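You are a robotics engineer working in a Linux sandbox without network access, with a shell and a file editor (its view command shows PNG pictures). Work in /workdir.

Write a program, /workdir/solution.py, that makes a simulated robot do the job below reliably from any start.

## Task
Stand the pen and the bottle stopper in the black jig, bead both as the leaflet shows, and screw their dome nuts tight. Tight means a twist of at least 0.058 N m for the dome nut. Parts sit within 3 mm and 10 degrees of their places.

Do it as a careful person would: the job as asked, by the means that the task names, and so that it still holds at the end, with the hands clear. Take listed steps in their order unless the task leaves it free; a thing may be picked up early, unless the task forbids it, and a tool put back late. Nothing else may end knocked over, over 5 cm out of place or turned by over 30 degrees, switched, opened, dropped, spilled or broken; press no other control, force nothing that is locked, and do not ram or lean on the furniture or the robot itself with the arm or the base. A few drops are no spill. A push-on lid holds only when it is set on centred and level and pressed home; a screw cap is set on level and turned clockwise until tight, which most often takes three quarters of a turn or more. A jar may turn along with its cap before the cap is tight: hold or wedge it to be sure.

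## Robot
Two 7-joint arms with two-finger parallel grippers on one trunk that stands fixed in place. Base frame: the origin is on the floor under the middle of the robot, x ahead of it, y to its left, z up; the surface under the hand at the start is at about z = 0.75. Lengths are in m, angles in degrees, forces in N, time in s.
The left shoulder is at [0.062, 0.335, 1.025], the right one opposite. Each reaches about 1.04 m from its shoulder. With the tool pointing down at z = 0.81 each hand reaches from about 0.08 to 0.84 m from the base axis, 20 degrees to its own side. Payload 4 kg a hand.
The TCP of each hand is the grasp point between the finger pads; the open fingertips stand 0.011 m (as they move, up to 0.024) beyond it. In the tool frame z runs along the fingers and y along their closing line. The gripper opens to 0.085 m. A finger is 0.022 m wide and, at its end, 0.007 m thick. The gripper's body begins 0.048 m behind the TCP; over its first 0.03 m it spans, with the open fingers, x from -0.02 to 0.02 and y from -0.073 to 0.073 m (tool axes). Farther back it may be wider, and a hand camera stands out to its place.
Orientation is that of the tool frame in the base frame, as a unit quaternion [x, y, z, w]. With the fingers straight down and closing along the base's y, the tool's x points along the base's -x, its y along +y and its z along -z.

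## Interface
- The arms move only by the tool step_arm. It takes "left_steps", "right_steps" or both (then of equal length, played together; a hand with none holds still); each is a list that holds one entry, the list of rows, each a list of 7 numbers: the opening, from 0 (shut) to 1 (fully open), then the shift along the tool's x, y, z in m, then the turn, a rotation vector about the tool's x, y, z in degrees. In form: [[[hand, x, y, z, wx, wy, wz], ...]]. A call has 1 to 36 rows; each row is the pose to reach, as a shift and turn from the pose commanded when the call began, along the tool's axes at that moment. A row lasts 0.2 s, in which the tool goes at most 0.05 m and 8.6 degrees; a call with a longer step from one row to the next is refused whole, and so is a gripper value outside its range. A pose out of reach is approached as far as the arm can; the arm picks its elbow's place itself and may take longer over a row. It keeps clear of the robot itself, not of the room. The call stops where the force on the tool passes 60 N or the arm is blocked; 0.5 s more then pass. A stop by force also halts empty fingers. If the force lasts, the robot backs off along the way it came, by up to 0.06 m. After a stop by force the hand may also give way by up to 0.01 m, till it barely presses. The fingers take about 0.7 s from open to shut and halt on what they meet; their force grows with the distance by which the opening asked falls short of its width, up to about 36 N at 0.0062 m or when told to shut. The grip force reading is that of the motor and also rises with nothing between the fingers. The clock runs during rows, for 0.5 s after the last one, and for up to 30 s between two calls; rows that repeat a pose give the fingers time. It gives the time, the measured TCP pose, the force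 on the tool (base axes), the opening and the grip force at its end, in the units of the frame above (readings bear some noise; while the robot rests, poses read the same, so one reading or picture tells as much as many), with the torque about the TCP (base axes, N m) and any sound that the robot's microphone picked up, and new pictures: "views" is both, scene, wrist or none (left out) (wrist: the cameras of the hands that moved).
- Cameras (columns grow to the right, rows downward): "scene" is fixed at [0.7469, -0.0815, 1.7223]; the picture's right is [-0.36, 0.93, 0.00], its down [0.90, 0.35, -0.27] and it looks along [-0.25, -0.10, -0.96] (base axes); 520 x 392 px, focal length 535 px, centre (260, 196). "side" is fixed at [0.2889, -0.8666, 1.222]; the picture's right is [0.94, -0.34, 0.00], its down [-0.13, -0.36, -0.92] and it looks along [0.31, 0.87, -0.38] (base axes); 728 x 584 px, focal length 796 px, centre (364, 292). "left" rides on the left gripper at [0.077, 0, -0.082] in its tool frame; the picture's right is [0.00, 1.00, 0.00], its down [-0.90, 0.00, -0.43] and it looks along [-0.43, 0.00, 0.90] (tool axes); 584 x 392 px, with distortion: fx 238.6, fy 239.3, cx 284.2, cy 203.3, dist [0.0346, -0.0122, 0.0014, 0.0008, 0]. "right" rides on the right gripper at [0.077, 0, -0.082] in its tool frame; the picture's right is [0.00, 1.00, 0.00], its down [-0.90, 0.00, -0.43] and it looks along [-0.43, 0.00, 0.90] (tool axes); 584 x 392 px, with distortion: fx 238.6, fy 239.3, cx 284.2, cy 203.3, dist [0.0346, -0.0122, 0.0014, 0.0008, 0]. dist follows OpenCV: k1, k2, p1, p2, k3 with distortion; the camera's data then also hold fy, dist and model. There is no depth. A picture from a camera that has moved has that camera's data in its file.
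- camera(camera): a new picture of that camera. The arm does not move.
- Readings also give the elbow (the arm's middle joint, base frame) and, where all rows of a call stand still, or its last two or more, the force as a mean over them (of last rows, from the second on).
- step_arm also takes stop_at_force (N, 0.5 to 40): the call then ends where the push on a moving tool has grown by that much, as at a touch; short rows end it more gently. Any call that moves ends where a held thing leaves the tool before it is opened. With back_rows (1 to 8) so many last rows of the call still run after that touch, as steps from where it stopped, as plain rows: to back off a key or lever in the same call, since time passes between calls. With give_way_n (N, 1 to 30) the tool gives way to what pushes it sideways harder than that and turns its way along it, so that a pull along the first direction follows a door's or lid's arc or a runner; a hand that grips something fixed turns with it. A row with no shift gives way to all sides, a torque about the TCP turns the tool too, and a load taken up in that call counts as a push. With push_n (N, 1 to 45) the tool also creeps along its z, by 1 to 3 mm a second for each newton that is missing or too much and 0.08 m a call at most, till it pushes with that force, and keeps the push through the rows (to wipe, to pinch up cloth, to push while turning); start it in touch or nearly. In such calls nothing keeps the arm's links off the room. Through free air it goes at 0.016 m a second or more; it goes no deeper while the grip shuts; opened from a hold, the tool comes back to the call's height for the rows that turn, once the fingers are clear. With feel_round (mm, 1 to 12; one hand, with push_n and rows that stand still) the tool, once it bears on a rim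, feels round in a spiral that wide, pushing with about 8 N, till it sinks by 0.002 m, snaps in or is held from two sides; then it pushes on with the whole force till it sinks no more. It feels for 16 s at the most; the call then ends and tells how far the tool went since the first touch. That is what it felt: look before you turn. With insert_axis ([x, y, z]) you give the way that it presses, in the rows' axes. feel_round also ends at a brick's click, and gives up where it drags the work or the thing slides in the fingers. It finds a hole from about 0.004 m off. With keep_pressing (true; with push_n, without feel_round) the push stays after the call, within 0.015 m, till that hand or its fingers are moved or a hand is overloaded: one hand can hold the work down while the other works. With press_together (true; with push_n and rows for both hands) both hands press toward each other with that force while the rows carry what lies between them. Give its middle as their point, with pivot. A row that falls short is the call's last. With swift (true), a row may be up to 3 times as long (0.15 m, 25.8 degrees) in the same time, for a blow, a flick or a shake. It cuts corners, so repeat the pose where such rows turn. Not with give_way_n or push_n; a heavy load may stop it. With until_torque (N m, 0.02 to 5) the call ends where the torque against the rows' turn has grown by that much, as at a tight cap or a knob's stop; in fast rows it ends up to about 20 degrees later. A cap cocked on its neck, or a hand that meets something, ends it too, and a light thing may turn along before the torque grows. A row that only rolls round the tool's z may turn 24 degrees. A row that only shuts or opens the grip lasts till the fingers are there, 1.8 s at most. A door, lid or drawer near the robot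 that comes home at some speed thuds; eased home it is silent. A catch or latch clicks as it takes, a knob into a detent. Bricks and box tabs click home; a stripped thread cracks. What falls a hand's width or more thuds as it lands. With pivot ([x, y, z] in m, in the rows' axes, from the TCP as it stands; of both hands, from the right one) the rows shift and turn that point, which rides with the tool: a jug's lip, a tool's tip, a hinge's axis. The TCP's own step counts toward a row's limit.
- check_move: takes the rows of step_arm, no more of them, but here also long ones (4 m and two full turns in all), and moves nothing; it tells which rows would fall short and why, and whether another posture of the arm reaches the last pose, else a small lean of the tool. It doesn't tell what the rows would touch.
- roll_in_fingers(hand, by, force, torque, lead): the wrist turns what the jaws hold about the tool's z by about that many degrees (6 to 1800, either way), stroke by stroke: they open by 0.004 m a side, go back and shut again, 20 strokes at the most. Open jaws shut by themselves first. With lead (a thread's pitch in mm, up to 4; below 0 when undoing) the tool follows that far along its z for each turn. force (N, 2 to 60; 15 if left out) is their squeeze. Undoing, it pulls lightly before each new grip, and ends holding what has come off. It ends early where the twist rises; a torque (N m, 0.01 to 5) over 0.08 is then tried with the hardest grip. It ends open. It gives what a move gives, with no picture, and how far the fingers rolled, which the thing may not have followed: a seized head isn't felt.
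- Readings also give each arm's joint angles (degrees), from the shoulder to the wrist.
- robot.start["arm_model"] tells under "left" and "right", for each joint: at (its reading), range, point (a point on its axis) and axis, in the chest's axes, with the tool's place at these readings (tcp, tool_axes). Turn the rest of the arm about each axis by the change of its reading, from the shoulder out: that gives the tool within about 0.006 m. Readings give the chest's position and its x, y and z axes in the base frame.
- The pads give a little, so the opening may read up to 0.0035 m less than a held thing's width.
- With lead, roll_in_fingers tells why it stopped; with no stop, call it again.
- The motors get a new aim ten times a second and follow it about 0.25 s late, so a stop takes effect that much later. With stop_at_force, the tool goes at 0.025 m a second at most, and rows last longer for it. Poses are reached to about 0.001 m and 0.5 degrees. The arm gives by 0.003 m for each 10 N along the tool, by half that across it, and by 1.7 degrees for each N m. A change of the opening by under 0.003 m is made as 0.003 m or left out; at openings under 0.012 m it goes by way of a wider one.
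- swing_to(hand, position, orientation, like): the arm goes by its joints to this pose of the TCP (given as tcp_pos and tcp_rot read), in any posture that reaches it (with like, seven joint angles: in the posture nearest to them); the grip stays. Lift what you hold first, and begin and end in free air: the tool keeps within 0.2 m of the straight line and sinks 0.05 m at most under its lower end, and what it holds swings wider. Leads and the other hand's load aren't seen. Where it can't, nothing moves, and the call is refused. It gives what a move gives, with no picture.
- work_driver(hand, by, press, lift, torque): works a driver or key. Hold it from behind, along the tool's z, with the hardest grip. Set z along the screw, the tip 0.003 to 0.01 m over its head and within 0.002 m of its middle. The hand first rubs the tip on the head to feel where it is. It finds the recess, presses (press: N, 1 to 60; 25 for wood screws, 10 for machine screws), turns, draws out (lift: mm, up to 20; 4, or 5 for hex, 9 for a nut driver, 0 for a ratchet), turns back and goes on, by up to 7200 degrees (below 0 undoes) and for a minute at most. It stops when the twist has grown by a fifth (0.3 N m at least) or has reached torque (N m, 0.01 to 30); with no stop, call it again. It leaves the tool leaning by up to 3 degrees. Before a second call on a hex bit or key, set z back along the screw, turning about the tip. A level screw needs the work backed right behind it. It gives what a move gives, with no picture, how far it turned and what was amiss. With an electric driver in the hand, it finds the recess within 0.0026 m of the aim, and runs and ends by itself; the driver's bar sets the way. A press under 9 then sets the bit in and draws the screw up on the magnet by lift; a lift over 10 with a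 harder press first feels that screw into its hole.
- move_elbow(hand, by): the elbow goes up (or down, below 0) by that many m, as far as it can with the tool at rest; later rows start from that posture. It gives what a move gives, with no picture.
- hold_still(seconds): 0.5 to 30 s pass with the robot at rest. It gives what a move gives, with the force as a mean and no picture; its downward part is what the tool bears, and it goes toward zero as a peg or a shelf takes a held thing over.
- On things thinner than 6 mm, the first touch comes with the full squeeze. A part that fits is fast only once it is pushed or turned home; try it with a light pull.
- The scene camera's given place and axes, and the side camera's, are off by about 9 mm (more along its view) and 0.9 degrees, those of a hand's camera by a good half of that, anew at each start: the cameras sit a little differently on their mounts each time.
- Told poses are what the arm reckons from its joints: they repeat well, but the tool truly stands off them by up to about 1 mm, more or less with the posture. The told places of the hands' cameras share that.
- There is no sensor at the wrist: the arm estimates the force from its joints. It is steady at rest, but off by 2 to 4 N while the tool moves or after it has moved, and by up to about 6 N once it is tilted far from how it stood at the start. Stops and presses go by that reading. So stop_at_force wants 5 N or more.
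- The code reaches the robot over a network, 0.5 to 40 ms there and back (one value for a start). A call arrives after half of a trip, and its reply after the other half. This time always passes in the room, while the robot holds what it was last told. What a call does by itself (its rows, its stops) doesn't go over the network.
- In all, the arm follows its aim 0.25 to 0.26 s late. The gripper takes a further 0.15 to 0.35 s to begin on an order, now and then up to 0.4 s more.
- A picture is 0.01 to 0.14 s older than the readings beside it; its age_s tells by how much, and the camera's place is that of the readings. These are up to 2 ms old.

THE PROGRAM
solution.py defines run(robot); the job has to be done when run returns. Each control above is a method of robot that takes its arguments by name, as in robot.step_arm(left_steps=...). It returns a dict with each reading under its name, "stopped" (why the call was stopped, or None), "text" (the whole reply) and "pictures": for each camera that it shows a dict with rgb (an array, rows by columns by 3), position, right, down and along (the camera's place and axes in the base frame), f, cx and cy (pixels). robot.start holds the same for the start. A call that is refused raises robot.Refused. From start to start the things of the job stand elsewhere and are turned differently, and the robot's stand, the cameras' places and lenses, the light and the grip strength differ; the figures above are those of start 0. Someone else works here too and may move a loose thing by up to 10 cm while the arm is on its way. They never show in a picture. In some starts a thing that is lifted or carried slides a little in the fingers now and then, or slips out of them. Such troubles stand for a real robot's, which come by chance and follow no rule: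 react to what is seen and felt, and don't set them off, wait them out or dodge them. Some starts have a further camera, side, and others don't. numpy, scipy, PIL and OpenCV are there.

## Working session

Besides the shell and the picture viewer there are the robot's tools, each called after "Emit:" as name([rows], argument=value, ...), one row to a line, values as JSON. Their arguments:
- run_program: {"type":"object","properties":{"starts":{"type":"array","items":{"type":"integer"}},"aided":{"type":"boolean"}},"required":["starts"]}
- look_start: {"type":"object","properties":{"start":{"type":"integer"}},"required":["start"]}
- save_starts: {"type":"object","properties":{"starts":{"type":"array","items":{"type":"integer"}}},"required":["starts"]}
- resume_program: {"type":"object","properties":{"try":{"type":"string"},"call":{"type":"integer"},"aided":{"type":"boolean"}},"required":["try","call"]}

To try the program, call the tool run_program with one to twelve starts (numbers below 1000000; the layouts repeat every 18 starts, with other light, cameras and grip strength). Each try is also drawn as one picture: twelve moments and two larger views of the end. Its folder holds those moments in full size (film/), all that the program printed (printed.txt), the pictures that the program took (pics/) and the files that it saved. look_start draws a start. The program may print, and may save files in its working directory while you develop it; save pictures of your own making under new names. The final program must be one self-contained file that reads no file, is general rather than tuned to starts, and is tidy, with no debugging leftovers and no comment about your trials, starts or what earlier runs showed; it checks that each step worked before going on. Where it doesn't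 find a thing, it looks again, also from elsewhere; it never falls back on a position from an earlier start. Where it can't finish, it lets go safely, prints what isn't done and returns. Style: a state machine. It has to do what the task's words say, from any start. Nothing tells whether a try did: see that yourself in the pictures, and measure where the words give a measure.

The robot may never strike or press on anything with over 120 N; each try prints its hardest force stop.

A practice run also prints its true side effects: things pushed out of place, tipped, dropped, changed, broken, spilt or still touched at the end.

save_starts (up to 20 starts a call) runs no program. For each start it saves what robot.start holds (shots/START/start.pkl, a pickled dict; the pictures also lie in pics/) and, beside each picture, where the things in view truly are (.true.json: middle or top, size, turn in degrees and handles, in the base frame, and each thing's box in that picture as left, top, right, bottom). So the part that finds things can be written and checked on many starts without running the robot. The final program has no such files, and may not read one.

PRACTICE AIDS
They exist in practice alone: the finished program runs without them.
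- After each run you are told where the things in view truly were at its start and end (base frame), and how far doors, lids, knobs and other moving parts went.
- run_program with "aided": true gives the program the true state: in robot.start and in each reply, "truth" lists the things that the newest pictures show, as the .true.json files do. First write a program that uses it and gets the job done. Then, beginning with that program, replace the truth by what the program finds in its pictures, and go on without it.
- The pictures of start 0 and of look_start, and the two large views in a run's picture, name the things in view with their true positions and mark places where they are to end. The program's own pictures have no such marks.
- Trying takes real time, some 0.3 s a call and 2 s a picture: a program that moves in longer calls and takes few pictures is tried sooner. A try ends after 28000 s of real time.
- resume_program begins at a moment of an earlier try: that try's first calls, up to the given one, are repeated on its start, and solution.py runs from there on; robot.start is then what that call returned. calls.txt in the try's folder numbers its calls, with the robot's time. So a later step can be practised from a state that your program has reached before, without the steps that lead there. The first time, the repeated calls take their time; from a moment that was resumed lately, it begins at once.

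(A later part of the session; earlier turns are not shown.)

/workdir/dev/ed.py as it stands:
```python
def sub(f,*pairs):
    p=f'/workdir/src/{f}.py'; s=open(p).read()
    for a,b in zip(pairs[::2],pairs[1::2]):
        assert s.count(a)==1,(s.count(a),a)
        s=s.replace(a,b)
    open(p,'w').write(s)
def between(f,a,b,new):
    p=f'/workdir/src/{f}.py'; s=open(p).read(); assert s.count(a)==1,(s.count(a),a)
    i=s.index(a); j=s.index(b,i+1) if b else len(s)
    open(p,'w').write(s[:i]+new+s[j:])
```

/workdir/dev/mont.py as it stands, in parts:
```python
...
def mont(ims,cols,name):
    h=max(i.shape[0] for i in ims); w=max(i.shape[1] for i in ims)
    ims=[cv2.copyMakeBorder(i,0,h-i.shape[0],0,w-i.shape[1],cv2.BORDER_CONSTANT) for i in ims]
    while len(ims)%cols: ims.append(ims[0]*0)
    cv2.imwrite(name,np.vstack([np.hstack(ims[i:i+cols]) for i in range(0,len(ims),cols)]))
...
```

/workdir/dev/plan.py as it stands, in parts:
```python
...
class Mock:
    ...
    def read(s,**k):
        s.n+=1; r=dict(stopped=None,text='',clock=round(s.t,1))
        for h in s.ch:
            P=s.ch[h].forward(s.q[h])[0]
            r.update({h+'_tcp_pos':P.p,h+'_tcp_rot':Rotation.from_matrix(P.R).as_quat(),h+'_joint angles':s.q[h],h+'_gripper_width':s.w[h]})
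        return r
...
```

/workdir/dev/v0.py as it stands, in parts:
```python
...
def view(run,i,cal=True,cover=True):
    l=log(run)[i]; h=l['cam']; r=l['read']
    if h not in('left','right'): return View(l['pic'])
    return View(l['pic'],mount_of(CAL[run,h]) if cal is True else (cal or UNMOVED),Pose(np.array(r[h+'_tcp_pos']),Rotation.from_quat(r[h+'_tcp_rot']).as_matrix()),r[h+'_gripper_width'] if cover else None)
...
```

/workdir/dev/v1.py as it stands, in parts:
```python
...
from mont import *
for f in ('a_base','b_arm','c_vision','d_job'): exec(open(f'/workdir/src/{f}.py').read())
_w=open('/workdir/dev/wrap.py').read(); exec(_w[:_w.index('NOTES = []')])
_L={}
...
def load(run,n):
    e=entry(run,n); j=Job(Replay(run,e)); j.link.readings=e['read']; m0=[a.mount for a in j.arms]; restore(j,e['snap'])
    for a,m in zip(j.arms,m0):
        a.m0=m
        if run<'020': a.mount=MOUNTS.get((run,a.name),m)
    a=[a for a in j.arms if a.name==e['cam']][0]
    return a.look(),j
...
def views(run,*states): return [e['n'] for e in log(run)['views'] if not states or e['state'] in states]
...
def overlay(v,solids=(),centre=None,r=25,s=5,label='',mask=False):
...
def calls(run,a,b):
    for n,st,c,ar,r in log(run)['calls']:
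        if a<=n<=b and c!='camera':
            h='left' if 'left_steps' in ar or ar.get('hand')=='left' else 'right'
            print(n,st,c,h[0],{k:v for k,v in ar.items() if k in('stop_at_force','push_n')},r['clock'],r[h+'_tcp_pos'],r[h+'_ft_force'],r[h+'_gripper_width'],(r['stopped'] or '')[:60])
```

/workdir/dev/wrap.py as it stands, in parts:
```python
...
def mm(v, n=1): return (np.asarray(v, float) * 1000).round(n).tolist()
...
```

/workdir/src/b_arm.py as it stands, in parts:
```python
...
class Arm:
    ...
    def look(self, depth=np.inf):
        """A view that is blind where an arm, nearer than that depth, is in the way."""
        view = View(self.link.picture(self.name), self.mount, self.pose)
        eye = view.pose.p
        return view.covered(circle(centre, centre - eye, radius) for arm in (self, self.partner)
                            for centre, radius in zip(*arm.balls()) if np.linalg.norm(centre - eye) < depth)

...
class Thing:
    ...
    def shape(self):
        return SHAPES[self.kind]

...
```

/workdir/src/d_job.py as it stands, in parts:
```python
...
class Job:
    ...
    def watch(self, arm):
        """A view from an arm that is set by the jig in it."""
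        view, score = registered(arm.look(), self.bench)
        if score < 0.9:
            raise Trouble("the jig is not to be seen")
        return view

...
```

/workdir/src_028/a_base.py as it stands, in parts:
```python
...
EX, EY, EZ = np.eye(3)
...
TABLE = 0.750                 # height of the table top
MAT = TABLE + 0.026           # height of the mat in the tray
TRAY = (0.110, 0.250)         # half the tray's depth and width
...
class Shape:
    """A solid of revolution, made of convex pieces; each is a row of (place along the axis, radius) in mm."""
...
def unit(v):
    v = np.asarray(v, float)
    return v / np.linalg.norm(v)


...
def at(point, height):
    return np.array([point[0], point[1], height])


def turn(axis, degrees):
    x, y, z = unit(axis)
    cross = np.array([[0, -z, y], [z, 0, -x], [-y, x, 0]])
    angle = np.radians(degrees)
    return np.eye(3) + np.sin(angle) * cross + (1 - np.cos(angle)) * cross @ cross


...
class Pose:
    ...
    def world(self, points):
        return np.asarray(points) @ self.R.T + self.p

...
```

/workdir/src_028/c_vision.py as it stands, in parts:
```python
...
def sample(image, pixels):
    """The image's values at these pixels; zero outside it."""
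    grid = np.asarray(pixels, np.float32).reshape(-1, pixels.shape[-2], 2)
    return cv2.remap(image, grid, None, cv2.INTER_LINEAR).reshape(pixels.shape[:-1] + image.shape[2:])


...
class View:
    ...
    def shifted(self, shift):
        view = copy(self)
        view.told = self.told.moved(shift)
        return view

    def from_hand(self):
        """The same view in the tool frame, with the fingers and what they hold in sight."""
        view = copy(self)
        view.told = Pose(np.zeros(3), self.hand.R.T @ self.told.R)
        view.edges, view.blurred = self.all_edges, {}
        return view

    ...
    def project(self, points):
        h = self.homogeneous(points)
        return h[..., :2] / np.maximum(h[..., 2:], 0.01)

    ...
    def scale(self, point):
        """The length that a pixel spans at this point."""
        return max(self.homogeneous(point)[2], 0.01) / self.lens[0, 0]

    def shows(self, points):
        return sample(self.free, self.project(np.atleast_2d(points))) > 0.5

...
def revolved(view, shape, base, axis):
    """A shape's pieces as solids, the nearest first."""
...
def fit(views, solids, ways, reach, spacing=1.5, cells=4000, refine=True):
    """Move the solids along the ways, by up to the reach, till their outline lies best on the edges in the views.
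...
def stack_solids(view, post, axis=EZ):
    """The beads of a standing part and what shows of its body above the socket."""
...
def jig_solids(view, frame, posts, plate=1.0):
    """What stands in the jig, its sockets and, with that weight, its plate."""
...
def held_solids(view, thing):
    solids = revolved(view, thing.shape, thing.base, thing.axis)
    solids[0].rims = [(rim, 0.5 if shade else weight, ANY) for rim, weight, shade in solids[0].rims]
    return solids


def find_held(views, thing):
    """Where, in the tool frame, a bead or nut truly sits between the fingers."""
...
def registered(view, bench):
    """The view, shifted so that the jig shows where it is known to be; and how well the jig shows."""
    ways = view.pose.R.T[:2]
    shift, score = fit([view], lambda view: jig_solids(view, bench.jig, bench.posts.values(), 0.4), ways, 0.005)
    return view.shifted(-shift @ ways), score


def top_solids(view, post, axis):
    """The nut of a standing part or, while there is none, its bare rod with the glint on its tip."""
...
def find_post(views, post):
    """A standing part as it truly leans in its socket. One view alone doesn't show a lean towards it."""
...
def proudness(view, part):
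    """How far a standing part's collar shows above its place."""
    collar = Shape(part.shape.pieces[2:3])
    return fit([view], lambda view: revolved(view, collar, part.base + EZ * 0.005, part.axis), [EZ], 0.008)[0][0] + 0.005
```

View /workdir/runs/029_start11104/film.png

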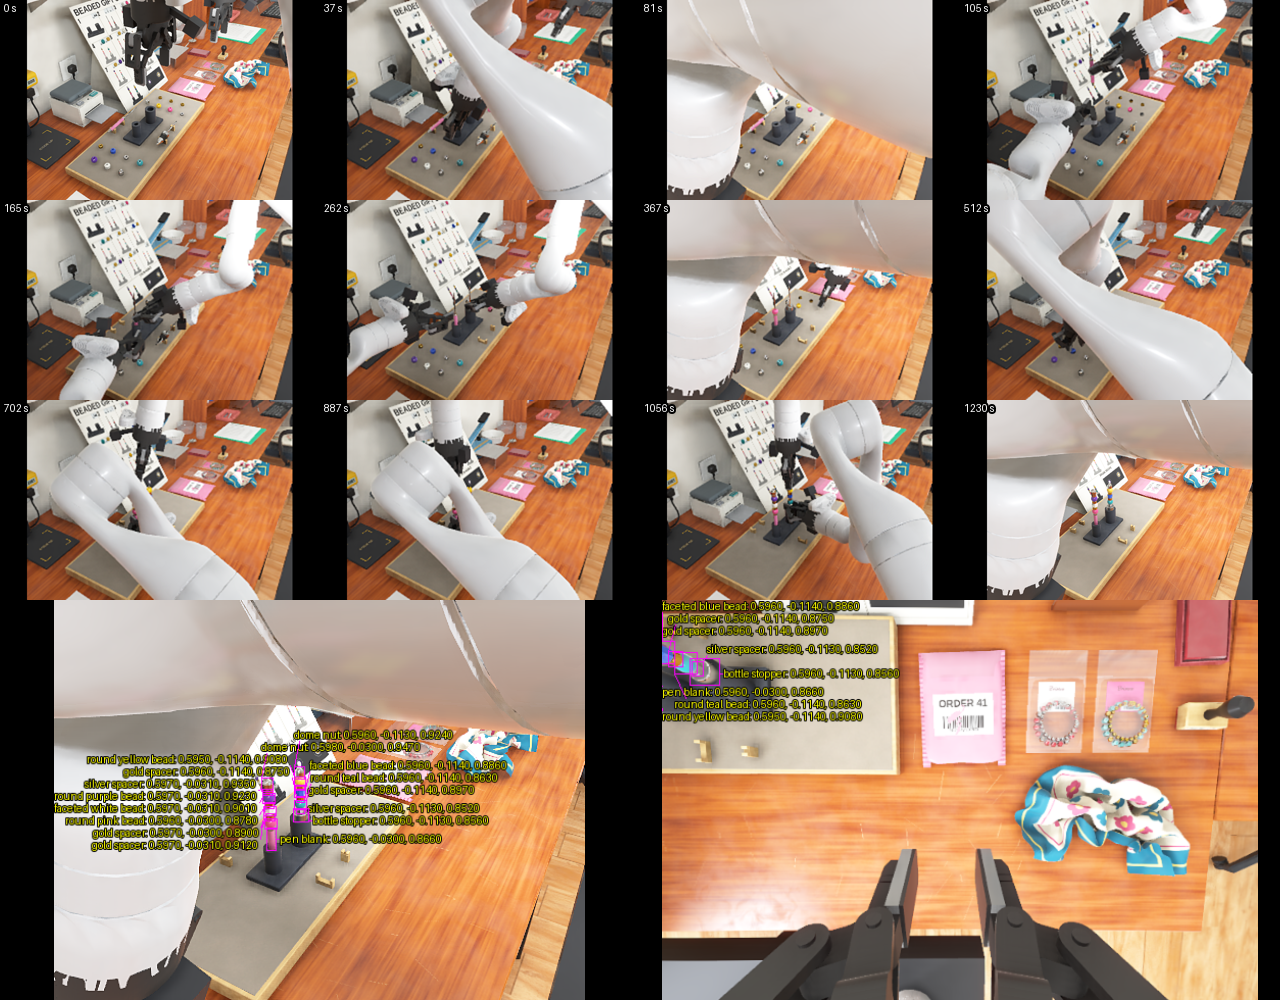

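```bash
cd /workdir && grep -v '^$' runs/029_start11104/printed.txt | sed -n 1,22p | cut -c1-420; echo; grep -h -E ' (stand|seat) ' runs/029_*/printed.txt | sed -E 's/long [^|]*\|//g; s/reg \[[^]]*\]//g' | cut -c1-200
```

```text
0 55 orient  tray [593.0, -71.0] -0.3 s3.0 | cal [-3.2, -30.4, -106.9] [0.11, 0.19, -0.22] n12 | cal [2.1, -37.9, -103.7] [0.06, 0.51, 0.26] n10 (11s)
25 68 survey pen~:2.9 stop~:2.1 gold:3.3 gold:3.3 gold:3.2 silv:3.2 gold:3.3 silv:2.7 teal:3.2 whit:3.8 nut:2.2 blue:3.1 purp:2.9 yell:2.4 pink:2.4 nut:1.7 jig [596.3, -71.8] -0.5 s2.4 (3s)
30 68 choose == pen pen right [677.0, -65.0, 794.0]  (1s)
30 83 locate s2.5  long [0.7, -1.6, 0.0] t0.4 s2.5  | long [0.7, -1.7, 0.0] t0.5 s2.5  | long [2.9, 2.0, 0.0] t0.2 s1.7  | long [3.1, 2.0, 0.0] t0.3 s1.7  (2s)
37 93 pick w 0.0108 feel f-0.6 (0s)
42 118 stand  reg [1.6, -0.5, 1.4] s2.8 | long [0.4, 0.1, 1.0] t0.2 s1.9  | reg [0.3, -0.5, 0.6] s3.0 | feel f0.3 (1s)
   ! 60 139.9 the right tool went since the first touch: [0.0002, 0.0002, -0.0007]
   ! 68 165.1 the right tool went since the first touch: [0.0002, -0.0001, -0.0002]
   ! 75 189.6 the right tool went since the first touch: [-0.0006, -0.0002, -0.0005]
54 199 seat  reg [1.6, -0.3, 1.1] s2.8 | post tip [0.3, 0.1] s2.2  | proud 6.1 | feel T6.2 | reg [1.4, -0.2, 0.9] s2.8 | post tip [-0.0, -0.0] s2.4  | proud 6.2 | feel T7.1 | reg [1.4, -0.3, 1.0] s2.8 | post tip [0.2, 0.1] s2.3  | proud 6.1 | feel T6.9 (0s)
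79 199 choose == stopper stopper right [513.0, -80.0, 794.0]  (1s)
79 207 locate s2.3  long [0.2, -0.1, 0.0] t1.0 s2.3  | long [0.2, -0.1, 0.0] t1.0 s2.3  | long [0.7, 1.1, 0.0] t0.6 s2.2  | long [0.8, 1.1, 0.0] t0.6 s2.2  (2s)
83 217 pick w 0.0238 feel f0.8 (0s)
   ! 101 262.4 the right tool went since the first touch: [0.0001, -0.001, -0.0033]
   ! 102 279.1 the right tool went since the first touch: [0.0002, 0.0002, -0.0001]
88 281 stand  reg [1.4, -1.1, 1.3] s2.4 | long [2.1, -0.3, 1.0] t0.1 s1.8  | reg [0.0, -0.7, 0.5] s2.7 | feel T5.7 (1s)
103 296 seat  reg [1.1, -0.8, 0.9] s1.5 | post tip [1.1, -0.2] s1.6  | proud -0.1 (0s)
110 296 choose == pen pink right [570.0, -205.0, 784.0]  (1s)
110 305 locate s3.9   (2s)
115 315 pick w 0.0184 feel f-0.4 (0s)
120 330 thread  post tip [0.2, -0.4] s2.6  | held [0.3, 0.1, 0.3] t0 s3.2  | feel f-0.1 | feel T4.2 (0s)
130 330 choose == stopper silver right [523.0, -207.0, 780.0]  (1s)

39 111 stand   s2.3 |   s2.9 | feel f-0.3 (1s)
50 120 seat   s2.3 | post tip [0.8, 0.4] s1.8  | proud 0.1 (0s)
64 179 stand   s2.1 |   s2.8 |  s2.1 |   s2.8 | feel T2.4 (1s)
79 188 seat   s1.4 | post tip [0.1, 0.0] s1.7  | proud 0.6 (0s)
42 118 stand   s3.2 |   s2.7 |  s1.9 |   s2.5 | feel f-0.0 (1s)
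55 127 seat   s2.1 | post tip [0.4, 0.3] s2.4  | proud -0.1 (0s)
68 205 stand   s2.1 |   s2.8 |  s2.0 |   s2.8 | feel T4.7 (1s)
86 213 seat   s1.2 | post tip [1.1, 0.6] s2.6  | proud 1.5 (0s)
42 118 stand   s2.8 |   s3.0 | feel f0.3 (1s)
54 199 seat   s2.8 | post tip [0.3, 0.1] s2.2  | proud 6.1 | feel T6.2 |  s2.8 | post tip [-0.0, -0.0] s2.4  | proud 6.2 | feel T7.1 |  s2.8 | post tip [0.2, 0.1] s2.3  | proud 6.1 | feel T6.9 (0s)
88 281 stand   s2.4 |   s2.7 | feel T5.7 (1s)
103 296 seat   s1.5 | post tip [1.1, -0.2] s1.6  | proud -0.1 (0s)
42 125 stand   s2.7 |   s2.3 |  s2.5 |   s2.4 | feel f-0.7 (1s)
61 133 seat   s1.2 | post tip [0.2, 0.2] s2.1  | proud 0.5 (0s)
78 212 stand   s1.9 |   s2.6 | feel T4.3 (1s)
92 221 seat   s1.2 | post tip [0.6, 0.5] s1.5  | proud 0.1 (0s)
42 118 stand   s2.3 |   s2.3 | feel f-0.2 (1s)
53 127 seat   s2.3 | post tip [0.9, 0.3] s1.7  | proud -0.8 (0s)
67 185 stand   s1.9 |   s2.3 |  s1.8 |   s2.3 | feel T3.3 (1s)
84 193 seat   s1.3 | post tip [-1.3, -0.9] s1.7  | proud 0.9 (0s)
43 121 stand   s2.7 |   s2.1 | feel f0.0 (1s)
54 130 seat   s2.4 | post tip [-0.3, -0.2] s1.8  | proud 0.1 (0s)
68 205 stand   s2.1 |   s2.6 | feel T3.2 (1s)
82 213 seat   s1.5 | post tip [0.5, 0.3] s2.1  | proud 0.6 (0s)
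41 116 stand   s2.2 |   s2.4 |  s1.7 |   s2.3 | feel f-0.2 (1s)
56 124 seat   s1.4 | post tip [1.1, 0.8] s1.8  | proud -4.2 (0s)
70 200 stand   s1.5 |   s2.7 |  s1.5 |   s2.5 | feel T5.3 (1s)
87 209 seat   s0.9 | post tip [0.9, 0.5] s1.7  | proud 0.6 (0s)
41 114 stand   s2.6 |   s2.5 | feel f0.5 (1s)
52 123 seat   s2.9 | post tip [-0.5, -0.2] s2.2  | proud -0.5 (0s)
65 207 stand   s2.4 |   s2.0 |  s2.5 |   s2.0 | feel T21.7 (1s)
86 222 seat   s1.5 | post tip [0.4, -0.1] s1.8  | proud 0.2 (0s)
41 119 stand   s3.1 |   s2.3 | feel f0.4 (1s)
55 128 seat   s1.8 | post tip [0.2, 0.2] s2.6  | proud -0.3 (0s)
71 188 stand   s2.1 |   s2.6 | feel T3.0 (1s)
84 196 seat   s1.5 | post tip [1.0, 0.7] s1.8  | proud 0.7 (0s)
40 111 stand   s2.5 |   s2.4 | feel f-0.2 (1s)
51 120 seat   s2.4 | post tip [1.4, 0.7] s2.3  | proud 0.1 (0s)
65 178 stand   s2.0 |   s2.4 | feel T2.5 (1s)
78 187 seat   s1.1 | post tip [0.2, 0.1] s1.8  | proud 0.5 (0s)
42 115 stand   s3.0 |   s2.2 | feel f-0.1 (1s)
53 123 seat   s2.1 | post tip [-0.3, -0.2] s2.3  | proud -0.0 (0s)
67 181 stand   s2.3 |   s2.5 | feel T2.7 (1s)
79 189 seat   s1.5 | post tip [1.6, 0.9] s2.7  | proud 0.5 (0s)
42 119 stand   s2.9 |   s2.3 | feel f0.7 (1s)
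56 127 seat   s1.7 | post tip [0.1, 0.1] s2.4  | proud -0.2 (0s)
72 188 stand   s2.0 |   s2.7 | feel T3.0 (1s)
84 196 seat   s1.3 | post tip [0.1, 0.1] s1.8  | proud 0.5 (0s)
```

```bash
cd /workdir && grep -v '^$' runs/029_start1009/printed.txt | grep -A3 '== pen purple' | cut -c1-420;  grep -v '^$' runs/029_start2018/printed.txt | grep -E 'survey|no nut' | cut -c1-420; grep -h -o 'like [0-9.]*' runs/029_*/printed.txt | sort | tr '\n' ' '; grep -h orient runs/029_*/printed.txt | cut -c1-260;  grep -h survey runs/029_*/printed.txt | cut -c1-260
```

```text
231 433 choose == pen purple left [642.0, 219.0, 784.0]  (1s)
231 437 locate s2.2   (1s)
233 445 pick w 0.0185 feel f0.9 (0s)
238 468 thread  post tip [0.7, 0.6] s2.0  | held [-0.4, -0.1, -0.3] t0 s2.9  | feel T8.0 | feel T7.3 | feel f-0.0 | feel T5.7 (0s)
25 68 survey pen~:3.2 stop~:2.1 gold:2.6 gold:2.6 gold:2.9 gold:2.5 silv:2.5 teal:3.0 blue:3.0 silv:2.9 whit:3.3 purp:2.7 yell:2.3 pink:2.2 nut:2.1 nut:1.8 jig [594.6, -71.1] -0.6 s2.1 (3s)
221 431 survey purp:2.8 silv:3.0 gold:3.1 yell:3.3 blue:3.1 nut:2.4 nut:1.8 blue:2.2 jig [0.8, 0.8] -1.4 s1.7 (2s)
choose: no nut is to be seen
365 863 survey nut:2.4 jig [-0.9, 0.4] -0.1 s1.3 | jig [-2.1, -1.2] -0.3 s1.7 (3s)
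like 0.94 like 0.95 like 0.96 like 0.97 like 0.97 like 0.97 like 0.97 like 0.98 like 0.98 like 0.98 like 0.98 like 0.98 like 0.98 like 0.98 like 0.98 like 0.98 like 0.99 like 0.99 like 0.99 like 0.99 like 0.99 like 0.99 like 0.99 like 0.99 0 55 orient  tray [592.0, 25.0] -0.1 s2.7 | cal [-5.2, -37.5, -107.2] [-0.72, 0.04, 0.12] n11 | cal [7.0, -37.1, -117.5] [-0.37, 0.24, -0.23] n11 (11s)
0 55 orient  tray [587.0, -119.0] -0.4 s2.3 | cal [2.0, -41.9, -98.2] [-0.18, 0.55, -0.03] n12 | cal [-2.7, -33.9, -105.5] [-0.16, -0.45, 0.23] n10 (11s)
0 55 orient  tray [593.0, -71.0] -0.3 s3.0 | cal [-3.2, -30.4, -106.9] [0.11, 0.19, -0.22] n12 | cal [2.1, -37.9, -103.7] [0.06, 0.51, 0.26] n10 (11s)
0 56 orient  tray [688.0, 81.0] -0.0 s2.8 | cal [2.1, -37.5, -108.3] [-0.22, -0.18, 0.12] n11 | cal [3.4, -30.8, -101.7] [-0.58, -0.0, -0.47] n11 (10s)
0 55 orient  tray [597.0, -70.0] 0.2 s2.0 | cal [2.2, -28.4, -112.9] [-0.06, -0.34, 0.46] n13 | cal [0.1, -35.5, -107.6] [0.43, -0.37, 0.87] n10 (11s)
0 61 orient  tray [645.0, -118.0] 0.3 s2.2 | cal [2.6, -35.3, -114.4] [-0.91, 0.13, 0.49] n13 | cal [-0.4, -37.3, -110.7] [-0.04, -0.02, 0.25] n11 (10s)
0 53 orient  tray [646.0, -72.0] 0.4 s2.3 | cal [-3.4, -31.9, -103.4] [0.15, 0.29, 0.2] n12 | cal [0.7, -28.0, -110.5] [-0.67, 0.04, -0.45] n11 (10s)
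0 53 orient  tray [590.0, -70.0] -0.2 s1.6 | cal [0.6, -31.3, -118.4] [-0.06, 0.37, 0.34] n15 | cal [4.7, -30.5, -98.4] [-0.3, 0.65, 0.17] n11 (10s)
0 55 orient  tray [694.0, 29.0] -0.1 s2.9 | cal [-3.0, -28.5, -108.1] [0.26, 0.35, 0.14] n11 | cal [-3.6, -37.9, -109.4] [0.17, -0.46, -0.14] n10 (10s)
0 54 orient  tray [598.0, 34.0] 0.1 s2.1 | cal [-1.7, -30.6, -111.8] [-0.27, 0.35, -0.0] n12 | cal [-3.6, -34.7, -111.3] [-0.55, 0.18, -0.33] n11 (10s)
0 54 orient  tray [688.0, -74.0] -0.2 s2.0 | cal [-2.0, -33.2, -111.5] [0.43, 0.22, -0.16] n13 | cal [-1.0, -33.6, -100.5] [0.2, -0.0, -0.06] n11 (10s)
0 54 orient  tray [636.0, -14.0] -0.3 s3.0 | cal [3.3, -36.2, -108.0] [0.3, 0.24, 0.11] n12 | cal [-0.2, -32.6, -101.9] [-0.37, -0.39, 0.01] n11 (9s)
25 68 survey pen~:2.3 stop~:1.9 gold:3.2 gold:3.4 whit:3.7 gold:3.2 silv:2.6 teal:2.8 gold:2.6 silv:2.7 nut:2.0 yell:2.3 blue:2.7 pink:2.2 purp:2.3 jig [593.7, 28.9] 0.1 s2.5 (3s)
25 68 survey pen~:3.2 stop~:2.5 silv:3.6 silv:4.3 gold:3.3 gold:3.6 gold:3.3 gold:3.3 teal:3.5 yell:3.3 pink:3.0 whit:4.1 purp:3.2 blue:3.3 nut:2.4 nut:2.1 jig [595.5, -120.9] -0.4 s2.3 (3s)
25 68 survey pen~:2.9 stop~:2.1 gold:3.3 gold:3.3 gold:3.2 silv:3.2 gold:3.3 silv:2.7 teal:3.2 whit:3.8 nut:2.2 blue:3.1 purp:2.9 yell:2.4 pink:2.4 nut:1.7 jig [596.3, -71.8] -0.5 s2.4 (3s)
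25 69 survey pen~:2.8 stop~:2.0 silv:2.7 gold:3.1 gold:2.9 gold:2.9 silv:3.1 whit:3.5 gold:3.0 pink:2.3 yell:2.4 teal:2.6 purp:2.5 blue:2.5 nut:1.7 nut:1.5 jig [694.8, 78.7] 0.4 s2.3 (3s)
25 68 survey pen~:3.2 stop~:2.1 gold:2.6 gold:2.6 gold:2.9 gold:2.5 silv:2.5 teal:3.0 blue:3.0 silv:2.9 whit:3.3 purp:2.7 yell:2.3 pink:2.2 nut:2.1 nut:1.8 jig [594.6, -71.1] -0.6 s2.1 (3s)
221 431 survey purp:2.8 silv:3.0 gold:3.1 yell:3.3 blue:3.1 nut:2.4 nut:1.8 blue:2.2 jig [0.8, 0.8] -1.4 s1.7 (2s)
365 863 survey nut:2.4 jig [-0.9, 0.4] -0.1 s1.3 | jig [-2.1, -1.2] -0.3 s1.7 (3s)
26 73 survey pen~:3.0 stop~:2.2 gold:2.8 silv:3.0 gold:2.6 silv:3.4 gold:2.6 gold:3.0 whit:3.6 blue:2.9 purp:2.8 yell:2.6 teal:2.8 pink:2.5 nut:2.0 nut:2.1 jig [642.8, -120.9] 0.0 s2.0 (3s)
360 863 survey nut:1.5 jig [0.2, -1.0] 0.9 s1.7 (1s)
25 66 survey pen~:3.0 stop~:2.0 silv:2.3 gold:2.3 gold:2.1 gold:2.0 gold:2.4 silv:2.6 teal:2.5 whit:3.0 nut:1.9 yell:2.3 purp:2.1 blue:2.4 pink:1.9 nut:1.7 jig [645.0, -71.6] -0.1 s2.2 (3s)
25 66 survey pen~:3.4 stop~:2.1 silv:3.9 gold:3.3 gold:3.5 silv:3.1 gold:3.4 gold:3.6 whit:4.2 teal:3.4 yell:2.8 blue:3.4 purp:3.2 nut:2.3 pink:2.7 nut:1.8 jig [595.8, -70.3] -0.4 s2.3 (4s)
25 68 survey pen~:3.1 stop~:2.2 silv:3.4 gold:3.1 gold:3.0 teal:3.3 gold:3.2 silv:3.2 gold:3.3 whit:3.8 yell:3.0 pink:2.7 blue:3.0 purp:2.8 nut:1.8 nut:2.0 jig [696.4, 29.5] -0.7 s2.3 (3s)
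25 66 survey pen~:2.8 stop~:2.3 silv:3.1 gold:3.0 gold:3.1 gold:3.1 gold:3.2 silv:3.2 teal:3.2 yell:3.1 whit:3.9 pink:2.6 purp:3.0 nut:2.1 blue:2.8 nut:1.9 jig [594.6, 29.3] 0.0 s2.1 (4s)
25 67 survey pen~:2.9 stop~:2.3 gold:3.4 silv:3.6 gold:3.6 silv:3.0 whit:4.0 gold:3.2 gold:3.3 teal:3.2 purp:3.0 yell:3.0 pink:2.6 blue:3.0 nut:2.1 nut:1.8 jig [694.7, -69.1] -0.5 s2.4 (3s)
25 66 survey pen~:2.9 stop~:2.2 gold:3.1 gold:2.9 gold:2.7 silv:2.5 whit:3.8 silv:3.4 gold:3.2 teal:3.1 nut:2.0 yell:2.0 purp:2.7 blue:2.9 pink:2.1 nut:1.6 jig [644.4, -20.7] 0.0 s2.2 (4s)
```

```bash
cd /workdir && cat > dev/t28.py <<'E'
exec(open('/workdir/dev/v1.py').read())
import glob
ims=[]
for run in ['029_start11104','029_start4037','029_start7066','029_start10094']:
    for n in views(run,'seat')[:1]+views(run,'seat')[-1:]:
        v,j=load(run,n); v,s=registered(v,j.bench); p=j.post; part=find_post([v],p); pr=proudness(v,part)
        ims.append(overlay(v,[jig_solids(v,j.bench.jig,j.bench.posts.values())+top_solids(v,p,part.axis)] if 0 else [],centre=at(p.place,MAT+0.09),r=110,s=2,label=f'{run} {n} reg {s:.1f} proud {pr*1000:.1f}',mask=True))
mont(ims,4,'/workdir/v/a.png')
E
python dev/t28.py
```

```text
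(no output)
```

View /workdir/v/a.png

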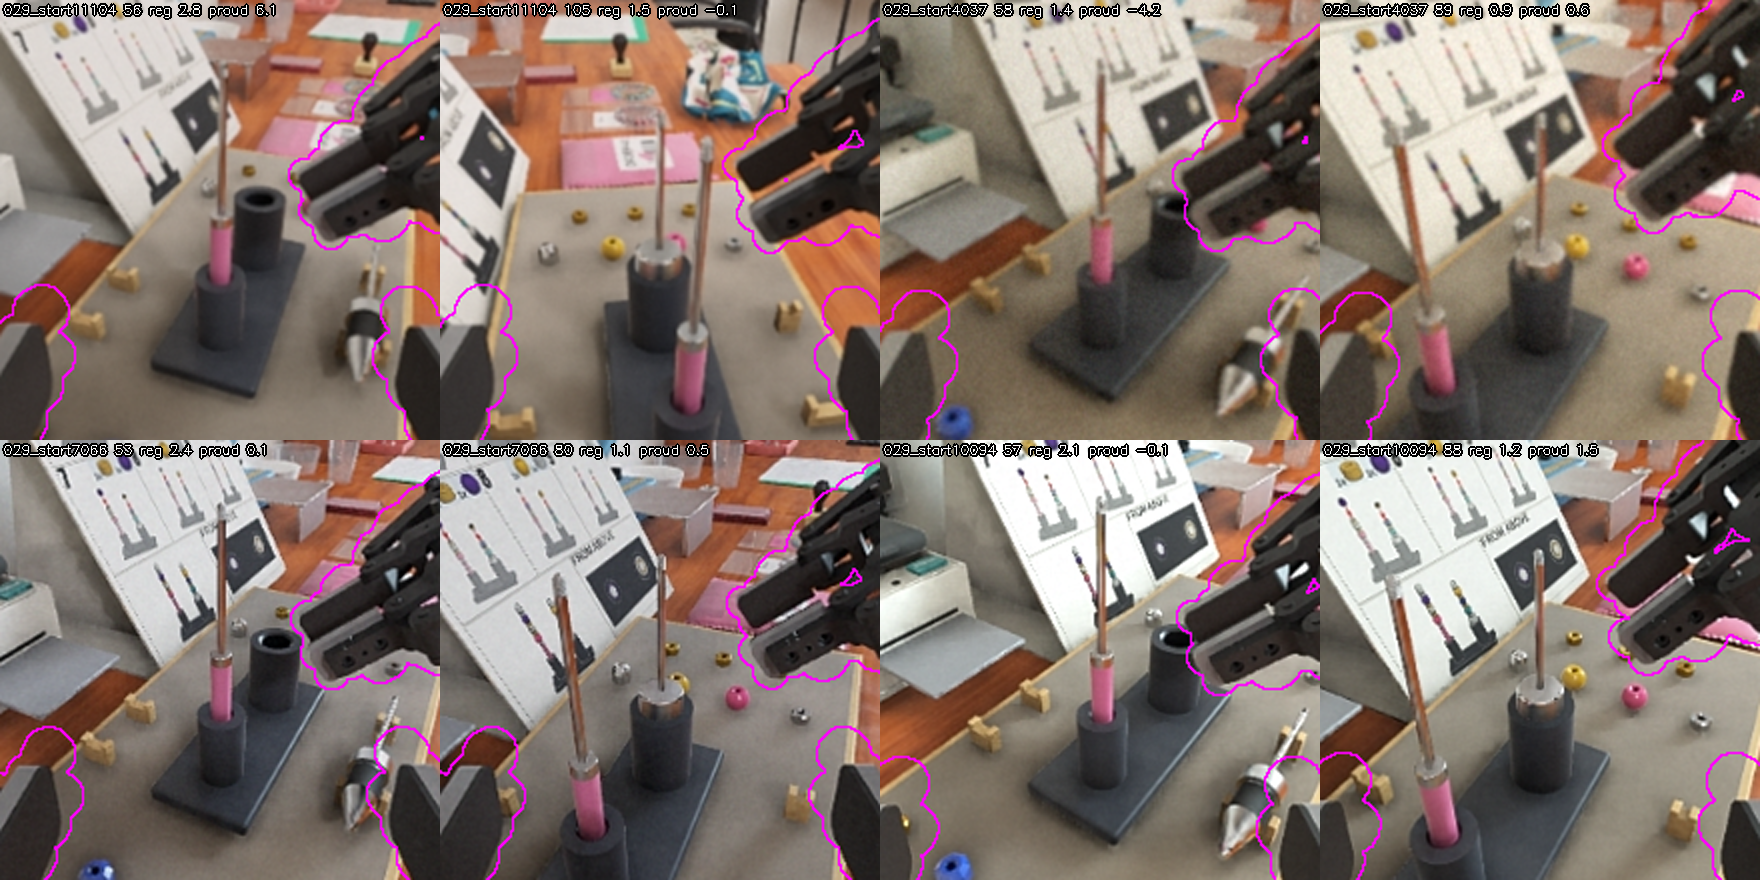

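```bash
cd /workdir && cat > dev/t29.py <<'E'
exec(open('/workdir/dev/v1.py').read())
import glob
def pr2(view,post,part,w):
    def solids(view):
        top=top_solids(view,post,part.axis)
        body=revolved(view,Shape(part.shape.pieces[2:3]),part.base,part.axis)
        top[0].weight=w
        return top+body
    return fit([view.shifted(-EZ*0.005)],solids,[EZ],0.008)[0][0]+0.005
R={}
for d in sorted(glob.glob('/workdir/runs/02[169]_start*')):
    run=d.split('/')[-1]
    for n in views(run,'seat'):
        v,j=load(run,n); v,s=registered(v,j.bench); p=j.post; part=find_post([v],p)
        R.setdefault(p.name,[]).append((s,part.score,proudness(v,part)*1000,*(pr2(v,p,part,w)*1000 for w in (0.001,1,3))))
    _L.clear()
for k,r in R.items():
    print(k)
    for c in np.array(r).T: print(' '.join(f'{x:4.1f}' for x in c))
E
python dev/t29.py
```

```text
pen
 2.5  2.1  2.3  2.2  2.2  2.7  2.0  1.8  2.8  2.2  2.7  2.1  2.0  1.8  2.0  2.3  2.3  2.1  2.8  2.8  2.8  1.2  2.3  2.4  1.4  2.9  1.8  2.4  2.1  1.7
 2.1  1.6  2.0  2.5  2.4  1.9  2.4  2.6  2.2  2.5  2.3  2.0  3.0  2.2  1.4  2.5  1.8  2.4  2.2  2.4  2.3  2.1  1.7  1.8  1.8  2.2  2.6  2.3  2.3  2.4
-0.3 -0.4 -0.4  0.2  0.2 -3.9  0.4  0.1 -0.3 -0.2  0.2 -0.2  0.0 -0.6  0.9 -4.3  0.1 -0.1  6.1  6.2  6.1  0.5 -0.8  0.1 -4.2 -0.5 -0.3  0.1 -0.0 -0.2
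-0.4 -0.1 -0.2  0.3  0.2 -0.3  0.7  0.4  0.1 -0.2  0.2  0.0  0.4 -0.2  0.4  0.3  0.2  0.1  0.5  0.4  0.4  0.8  0.0  1.1  0.2 -0.3  0.1  0.2 -0.3  0.1
-0.6  0.6 -0.1 -0.2  0.1  0.5  1.5  1.4 -0.0  1.1  0.2  0.4  0.9  0.7  0.4  1.5  0.4  0.6  0.5  0.2  0.4  1.2  0.2  1.1  0.8 -0.4  0.3  1.0  0.6  0.5
-0.7  1.1  0.4 -0.6 -3.9  0.5  2.4  2.0 -0.9  2.5  0.1  1.3  1.3  1.7  0.3  1.8  0.9  0.9  0.5  0.2  0.4  1.6  0.1  5.8  1.8 -0.6  0.5  2.9  5.5  1.6
stopper
 1.3  1.1  1.4  1.1  1.6  1.5  1.3  1.3  1.5  1.5  1.4  1.4  1.6  1.1  1.7  1.2  1.4  1.2  1.5  1.2  1.3  1.5  0.9  1.5  1.5  1.1  1.5  1.3
 1.7  1.6  1.9  2.1  2.4  1.8  2.2  2.1  2.0  2.3  1.6  2.5  2.0  2.3  1.8  2.4  1.7  2.6  1.6  1.5  1.7  2.1  1.7  1.8  1.8  1.8  2.7  1.8
-0.0  0.4  0.4 -0.1  0.9  0.8  1.2  1.8  1.2  0.4 -0.2  0.5  0.8  1.1 -0.8  1.9  0.6  1.5 -0.1  0.1  0.9  0.6  0.6  0.2  0.7  0.5  0.5  0.5
 0.4  0.6  0.7  0.4  1.2  0.8  1.9  2.0  1.3  0.5 -0.1  0.8  0.6  1.6 -0.7  2.0  0.6  1.7  0.8  0.1  1.3  0.7  0.9  0.2  1.0  0.7  1.2  0.5
 0.5  1.3  0.8  0.1  1.0  1.8  1.2  1.8  1.3  0.4 -0.1  0.8  1.6  1.2 -0.9  1.7  0.6  1.6  0.9  0.5  1.4  0.6  0.3  0.3  1.0  0.7  0.6  0.8
 1.1  1.4  0.9 -0.3  0.9  2.0  0.9  1.8  1.2  0.4  1.3  0.5  2.2  1.0 -1.3  1.6  0.6  1.3  2.9  9.5  1.6  0.5 -0.2 12.0  1.1  0.6  0.4  1.9
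```

```bash
cd /workdir && python - <<'E'
exec(open('dev/ed.py').read())
sub('c_vision','''    """How far a standing part's collar shows above its place."""
    collar = Shape(part.shape.pieces[2:3])
    return fit([view], lambda view: revolved(view, collar, part.base + EZ * 0.005, part.axis), [EZ], 0.008)[0][0] + 0.005''',
'''    """How far a standing part's collar and rod show above their place."""
    top = Shape(part.shape.pieces[2:])
    return fit([view], lambda view: revolved(view, top, part.base + EZ * 0.005, part.axis), [EZ], 0.008)[0][0] + 0.005''')
E
cat > dev/t29.py <<'E'
exec(open('/workdir/dev/v1.py').read())
import glob
R={}; rng=np.random.default_rng(0)
for d in sorted(glob.glob('/workdir/runs/02[169]_start*')):
    run=d.split('/')[-1]
    for n in views(run,'seat'):
        v0,j=load(run,n); v,s=registered(v0,j.bench); p=j.post; part=find_post([v],p)
        off=[registered(v0.shifted(turn(EZ,rng.uniform(0,360))@EX*r),j.bench)[1] for r in (0.015,0.03,0.06)]
        R.setdefault(p.name,[]).append((s,*off,proudness(v,part)*1000))
    _L.clear()
for k,r in R.items():
    print(k)
    for c in np.array(r).T: print(' '.join(f'{x:4.1f}' for x in c))
E
python dev/t29.py
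```

```text
pen
 2.5  2.1  2.3  2.2  2.2  2.7  2.0  1.8  2.8  2.2  2.7  2.1  2.0  1.8  2.0  2.3  2.3  2.1  2.8  2.8  2.8  1.2  2.3  2.4  1.4  2.9  1.8  2.4  2.1  1.7
 0.9  0.7  1.6  1.6  0.8  1.6  1.6  0.6  0.6  1.6  1.0  1.0  1.4  0.5  0.5  1.9  1.0  1.5  0.9  0.9  2.5  0.5  2.0  1.7  0.7  1.7  0.4  1.0  0.6  1.3
 0.6  0.5  0.2  0.2  0.2  0.7  0.2  0.3  0.7  0.3  0.4  0.2  0.2  0.2  0.3  0.2  0.1  0.2  0.8  0.7  0.5  0.2  0.4  0.3  0.3  0.3  0.3  0.3  0.2  0.2
 0.1  0.4  0.3  0.2  0.3  0.1  0.2  0.2  0.3  0.6  0.1  0.3  0.7  0.3  0.3  0.3  0.2  0.2  0.2  0.1  0.2  0.1  0.1  0.2  0.2  0.2  0.1  0.2  0.3  0.4
-1.0 -0.6 -0.3 -0.3  0.1 -0.7 -0.0 -0.0 -0.8 -0.2  0.3 -0.3  0.3 -0.3  0.4  0.1 -1.0  0.4  0.4  0.3  0.4  0.0 -1.2  1.1 -0.7 -0.4  0.0  0.1 -0.4 -0.3
stopper
 1.3  1.1  1.4  1.1  1.6  1.5  1.3  1.3  1.5  1.5  1.4  1.4  1.6  1.1  1.7  1.2  1.4  1.2  1.5  1.2  1.3  1.5  0.9  1.5  1.5  1.1  1.5  1.3
 0.2  0.2  0.4  0.4  0.3  0.6  0.6  0.7  0.4  0.7  0.4  0.4  0.9  0.2  0.2  0.7  0.5  0.3  0.4  0.4  0.5  1.0  0.2  0.3  0.1  0.3  0.8  0.2
 0.2  0.3  0.2  0.2  0.2  0.2  0.2  0.3  0.2  0.4  0.6  0.2  0.3  0.2  0.3  0.3  0.3  0.5  0.0  0.2  0.2  0.3  0.2  0.4  0.2  0.5  0.5  0.3
 0.1  0.1  0.0  0.0  0.1  0.3  0.3  0.1  0.2  0.3  0.2  0.0  0.2  0.1  0.3  0.2  0.3  0.2  0.3  0.4  0.1 -0.1  0.2  0.1  0.1  0.2  0.1  0.2
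 0.4  0.4  0.7  0.0  1.1  0.8  1.4  1.6  1.1  0.5 -0.2  0.8  0.4  1.5 -0.9  2.0  0.5  1.5  0.9 -0.1  0.9  0.6  0.3  0.2  0.9  0.8  0.7  0.1
```

```bash
cd /workdir && cat > dev/t30.py <<'E'
exec(open('/workdir/dev/v1.py').read())
run='029_start1009'; ns=[n for n in views(run,'thread') if 238<n<262]; print(ns); calls(run,238,262)
vs=[]
for n in ns[:2]:
    v,j=load(run,n); a=j.grasp.arm; vs.append(a.look(0.12))
p=j.post; part=find_post(vs,p); print(mm(part.end-p.place),part.score,mm(part.base-p.place))
seen=find_held(vs,j.grasp.held); ims=[]
for v in vs:
    c=at(p.place,p.tip-0.02)
    ims+=[overlay(v,[],centre=c,r=55,s=4,mask=True),overlay(v,[top_solids(v,replace(p,place=part.base),part.axis)+stack_solids(v,p,part.axis)],centre=c,r=55,s=4)]
    h=v.from_hand(); ims.append(overlay(h,[held_solids(h,seen)],centre=seen.middle,r=55,s=4))
mont(ims,3,'/workdir/v/a.png')
E
python dev/t30.py
```

```text
[240, 242]
238 pick step_arm l {} 445.4 [0.6403, 0.2199, 0.8253] [-1.8, -1.7, -0.8] 0.0185 
239 thread step_arm l {} 448.3 [0.5558, 0.0495, 0.9849] [-1.4, -0.5, 1.3] 0.0185 
241 thread step_arm l {} 449.7 [0.5868, 0.1138, 0.9852] [-0.5, -3.0, 1.8] 0.0185 
243 thread step_arm l {} 451.3 [0.5927, 0.0723, 0.9782] [-0.8, -0.2, 0.3] 0.0185 
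244 thread step_arm l {} 452.2 [0.5918, 0.073, 0.9783] [-0.8, -0.4, -0.6] 0.0185 
245 thread step_arm l {'stop_at_force': 6} 453.5 [0.5917, 0.0729, 0.974] [-0.9, -2.6, 4.2] 0.0185 stopped in row 4 (left hand): the force on the tool changed 
246 thread step_arm l {} 454.4 [0.5921, 0.0725, 0.9791] [-0.8, -2.6, 0.1] 0.0185 
247 thread step_arm l {} 455.3 [0.5918, 0.0728, 0.9778] [-0.4, -1.5, 1.0] 0.0185 
248 thread step_arm l {} 456.2 [0.5904, 0.07, 0.9779] [1.6, -0.5, 2.9] 0.0185 
249 thread step_arm l {'stop_at_force': 6} 457.9 [0.5913, 0.0693, 0.9733] [-0.2, -2.2, 3.9] 0.0185 stopped in row 6 (left hand): the force on the tool changed 
250 thread step_arm l {} 458.8 [0.5906, 0.0704, 0.9778] [-0.5, -1.6, 1.4] 0.0185 
251 thread step_arm l {} 459.7 [0.5913, 0.069, 0.9777] [-0.1, -0.5, 0.5] 0.0185 
252 thread step_arm l {} 460.6 [0.5932, 0.0751, 0.9782] [-2.1, -2.4, 2.6] 0.0185 
253 thread step_arm l {'stop_at_force': 6} 462.8 [0.5941, 0.0745, 0.966] [-1.7, -2.8, 0.3] 0.0185 
254 thread step_arm l {'stop_at_force': 8} 464.3 [0.593, 0.0744, 0.9458] [-1.3, -1.4, 2.5] 0.0185 
255 thread step_arm l {'stop_at_force': 6} 465.8 [0.5939, 0.0729, 0.9438] [-1.1, -3.3, 3.3] 0.0185 stopped in row 5 (left hand): the force on the tool changed 
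256 thread step_arm l {} 467.1 [0.5939, 0.0729, 0.9437] [-1.2, -3.2, 2.2] 0.0304 
257 thread step_arm l {} 468.4 [0.5942, 0.0729, 0.9979] [0.2, -1.3, 1.1] 0.0304 
258 locate step_arm l {} 471.4 [0.6385, 0.1726, 0.8379] [-1.6, -2.8, 2.3] 0.0273 
260 pick step_arm l {} 473.6 [0.6636, 0.1631, 0.8249] [-2.2, -1.1, 1.3] 0.0273 
261 pick step_arm l {} 474.6 [0.663, 0.166, 0.826] [-0.8, -1.2, 2.1] 0.0273 
262 pick step_arm l {'stop_at_force': 6} 477.7 [0.6633, 0.165, 0.8025] [-0.9, 0.2, 3.4] 0.0273 
[0.7, 0.6, 946.0] 1.974894906029349 [-0.1, -0.0, 786.0]
```

View /workdir/v/a.png

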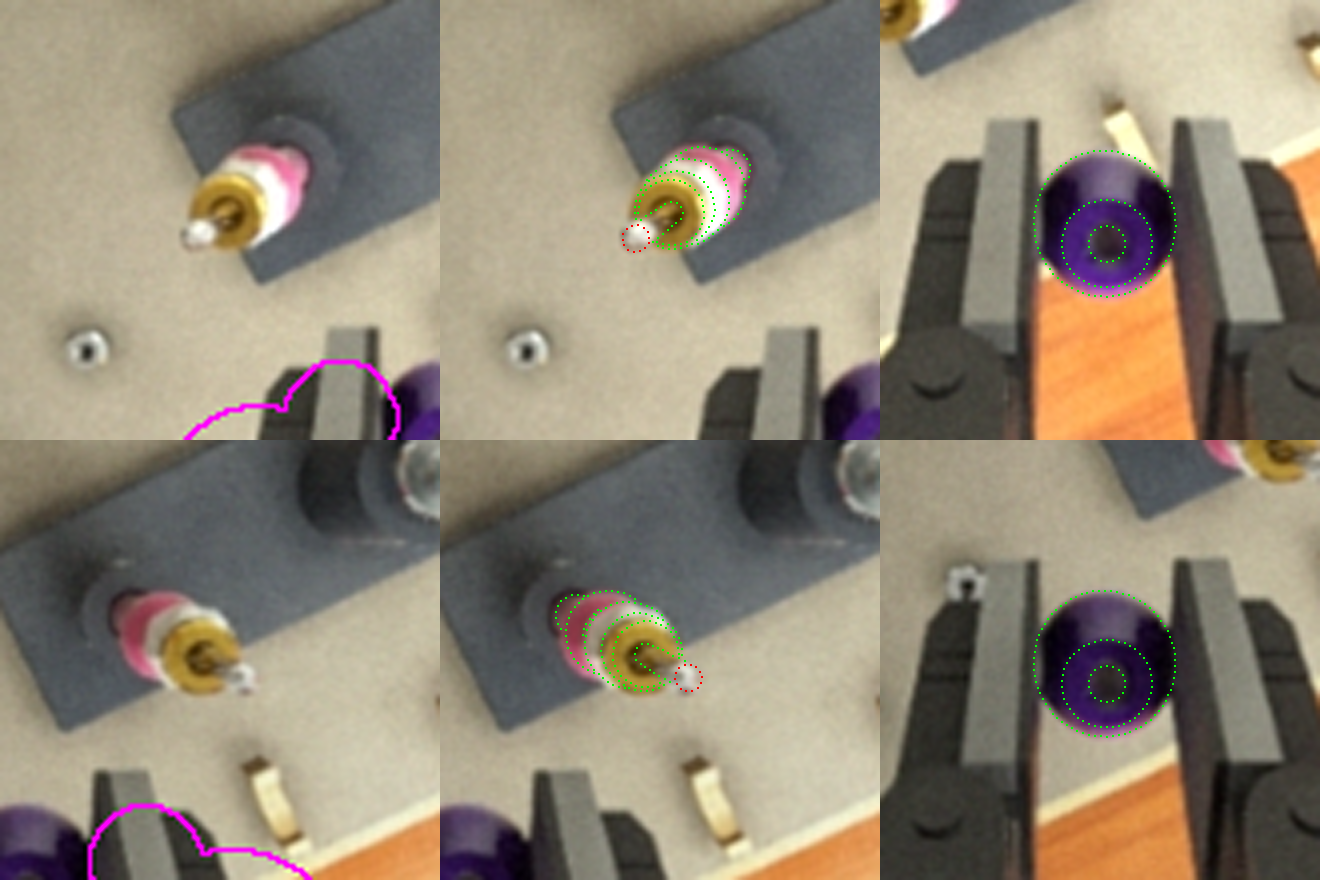

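```bash
cd /workdir && python - <<'E'
exec(open('dev/ed.py').read())
sub('d_job','''        view, score = registered(arm.look(), self.bench)
        if score < 0.9:''','''        view, score = registered(arm.look(), self.bench)
        if score < 0.75:''')
E
cat > dev/t31.py <<'E'
exec(open('/workdir/dev/v1.py').read())
import glob
ims=[]
for d in sorted(glob.glob('/workdir/runs/029_start*')):
    run=d.split('/')[-1]; n=views(run,'survey')[-1]
    _,j=load(run,views(run,'locate')[0]); tray=j.bench.tray; best=None
    up=unit([0.41,0,1]); u,w=np.meshgrid(np.arange(0.2,-0.2,-0.00095),np.arange(0.30,0.02,-0.00095))
    P=tray.world(np.stack([TRAY[0]+0.004+w*up[0],u,TABLE+w*up[2]],-1))
    for n in views(run,'orient','survey','stand','seat','tighten'):
        v,_=load(run,n); q=P[::20,::20].reshape(-1,3); sc=v.shows(q).mean()**3/v.scale(q.mean(0))
        if best is None or sc>best[0]: best=(sc,v)
    im=np.clip(sample(best[1].colour,best[1].project(P))[...,::-1],0,255).astype(np.uint8).copy(); cv2.putText(im,run,(3,14),0,0.5,(0,0,255),1); ims.append(im); _L.clear()
mont(ims,4,'/workdir/v/a.png')
E
python dev/t31.py; (timeout 280 python dev/mc2.py 5 14 stopper > /tmp/mc1.txt 2>&1 & timeout 280 python dev/mc2.py 6 14 pen > /tmp/mc2.txt 2>&1; wait); cat /tmp/mc1.txt /tmp/mc2.txt
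```

```text
True layout 8 stopper shift [32.  9.] jig 8 other 5 0s
True layout 12 stopper shift [ 32. -48.] jig 8 other 5 0s
True layout 8 stopper shift [-24.  53.] jig 64 other 8 2s
True layout 5 stopper shift [ 33. -37.] jig 8 other 7 0s
True layout 5 stopper shift [-29. -73.] jig 69 other 4 1s
True layout 5 stopper shift [33.  1.] jig 8 other 6 0s
False layout 12 stopper shift [36. 93.] jig 13 other 8 0s
True layout 1 stopper shift [ 27. -32.] jig 14 other 4 0s
True layout 4 stopper shift [27. 72.] jig 13 other 7 0s
True layout 8 stopper shift [ 33. -18.] jig 8 other 9 0s
True layout 17 stopper shift [ 34. -19.] jig 6 other 11 0s
True layout 12 stopper shift [23. 53.] jig 17 other 7 1s
True layout 4 stopper shift [-30.  52.] jig 70 other 13 0s
True layout 9 stopper shift [ 29. -27.] jig 12 other 8 0s
14 0.9285714285714286 10.071428571428571
True layout 5 pen shift [-31.  47.] jig 15 other 13 0s
True layout 6 pen shift [-37.  68.] jig 8 other 7 1s
True layout 5 pen shift [-27. -28.] jig 19 other 12 0s
True layout 1 pen shift [25. 60.] jig 71 other 10 0s
True layout 12 pen shift [-36.  -9.] jig 9 other 21 1s
True layout 9 pen shift [-25.  54.] jig 21 other 5 1s
True layout 12 pen shift [-35.  85.] jig 13 other 9 1s
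False layout 12 pen shift [ 20. -31.] jig 65 other 5 0s
True layout 1 pen shift [-37. -25.] jig 8 other 23 1s
False layout 3 pen shift [-39. -42.] jig 6 other 14 0s
True layout 3 pen shift [22. 66.] jig 68 other 8 0s
True layout 6 pen shift [-33.  78.] jig 13 other 11 1s
True layout 0 pen shift [-40.  -8.] jig 5 other 21 1s
True layout 12 pen shift [-35.  25.] jig 11 other 20 1s
14 0.8571428571428571 3.4285714285714284
```

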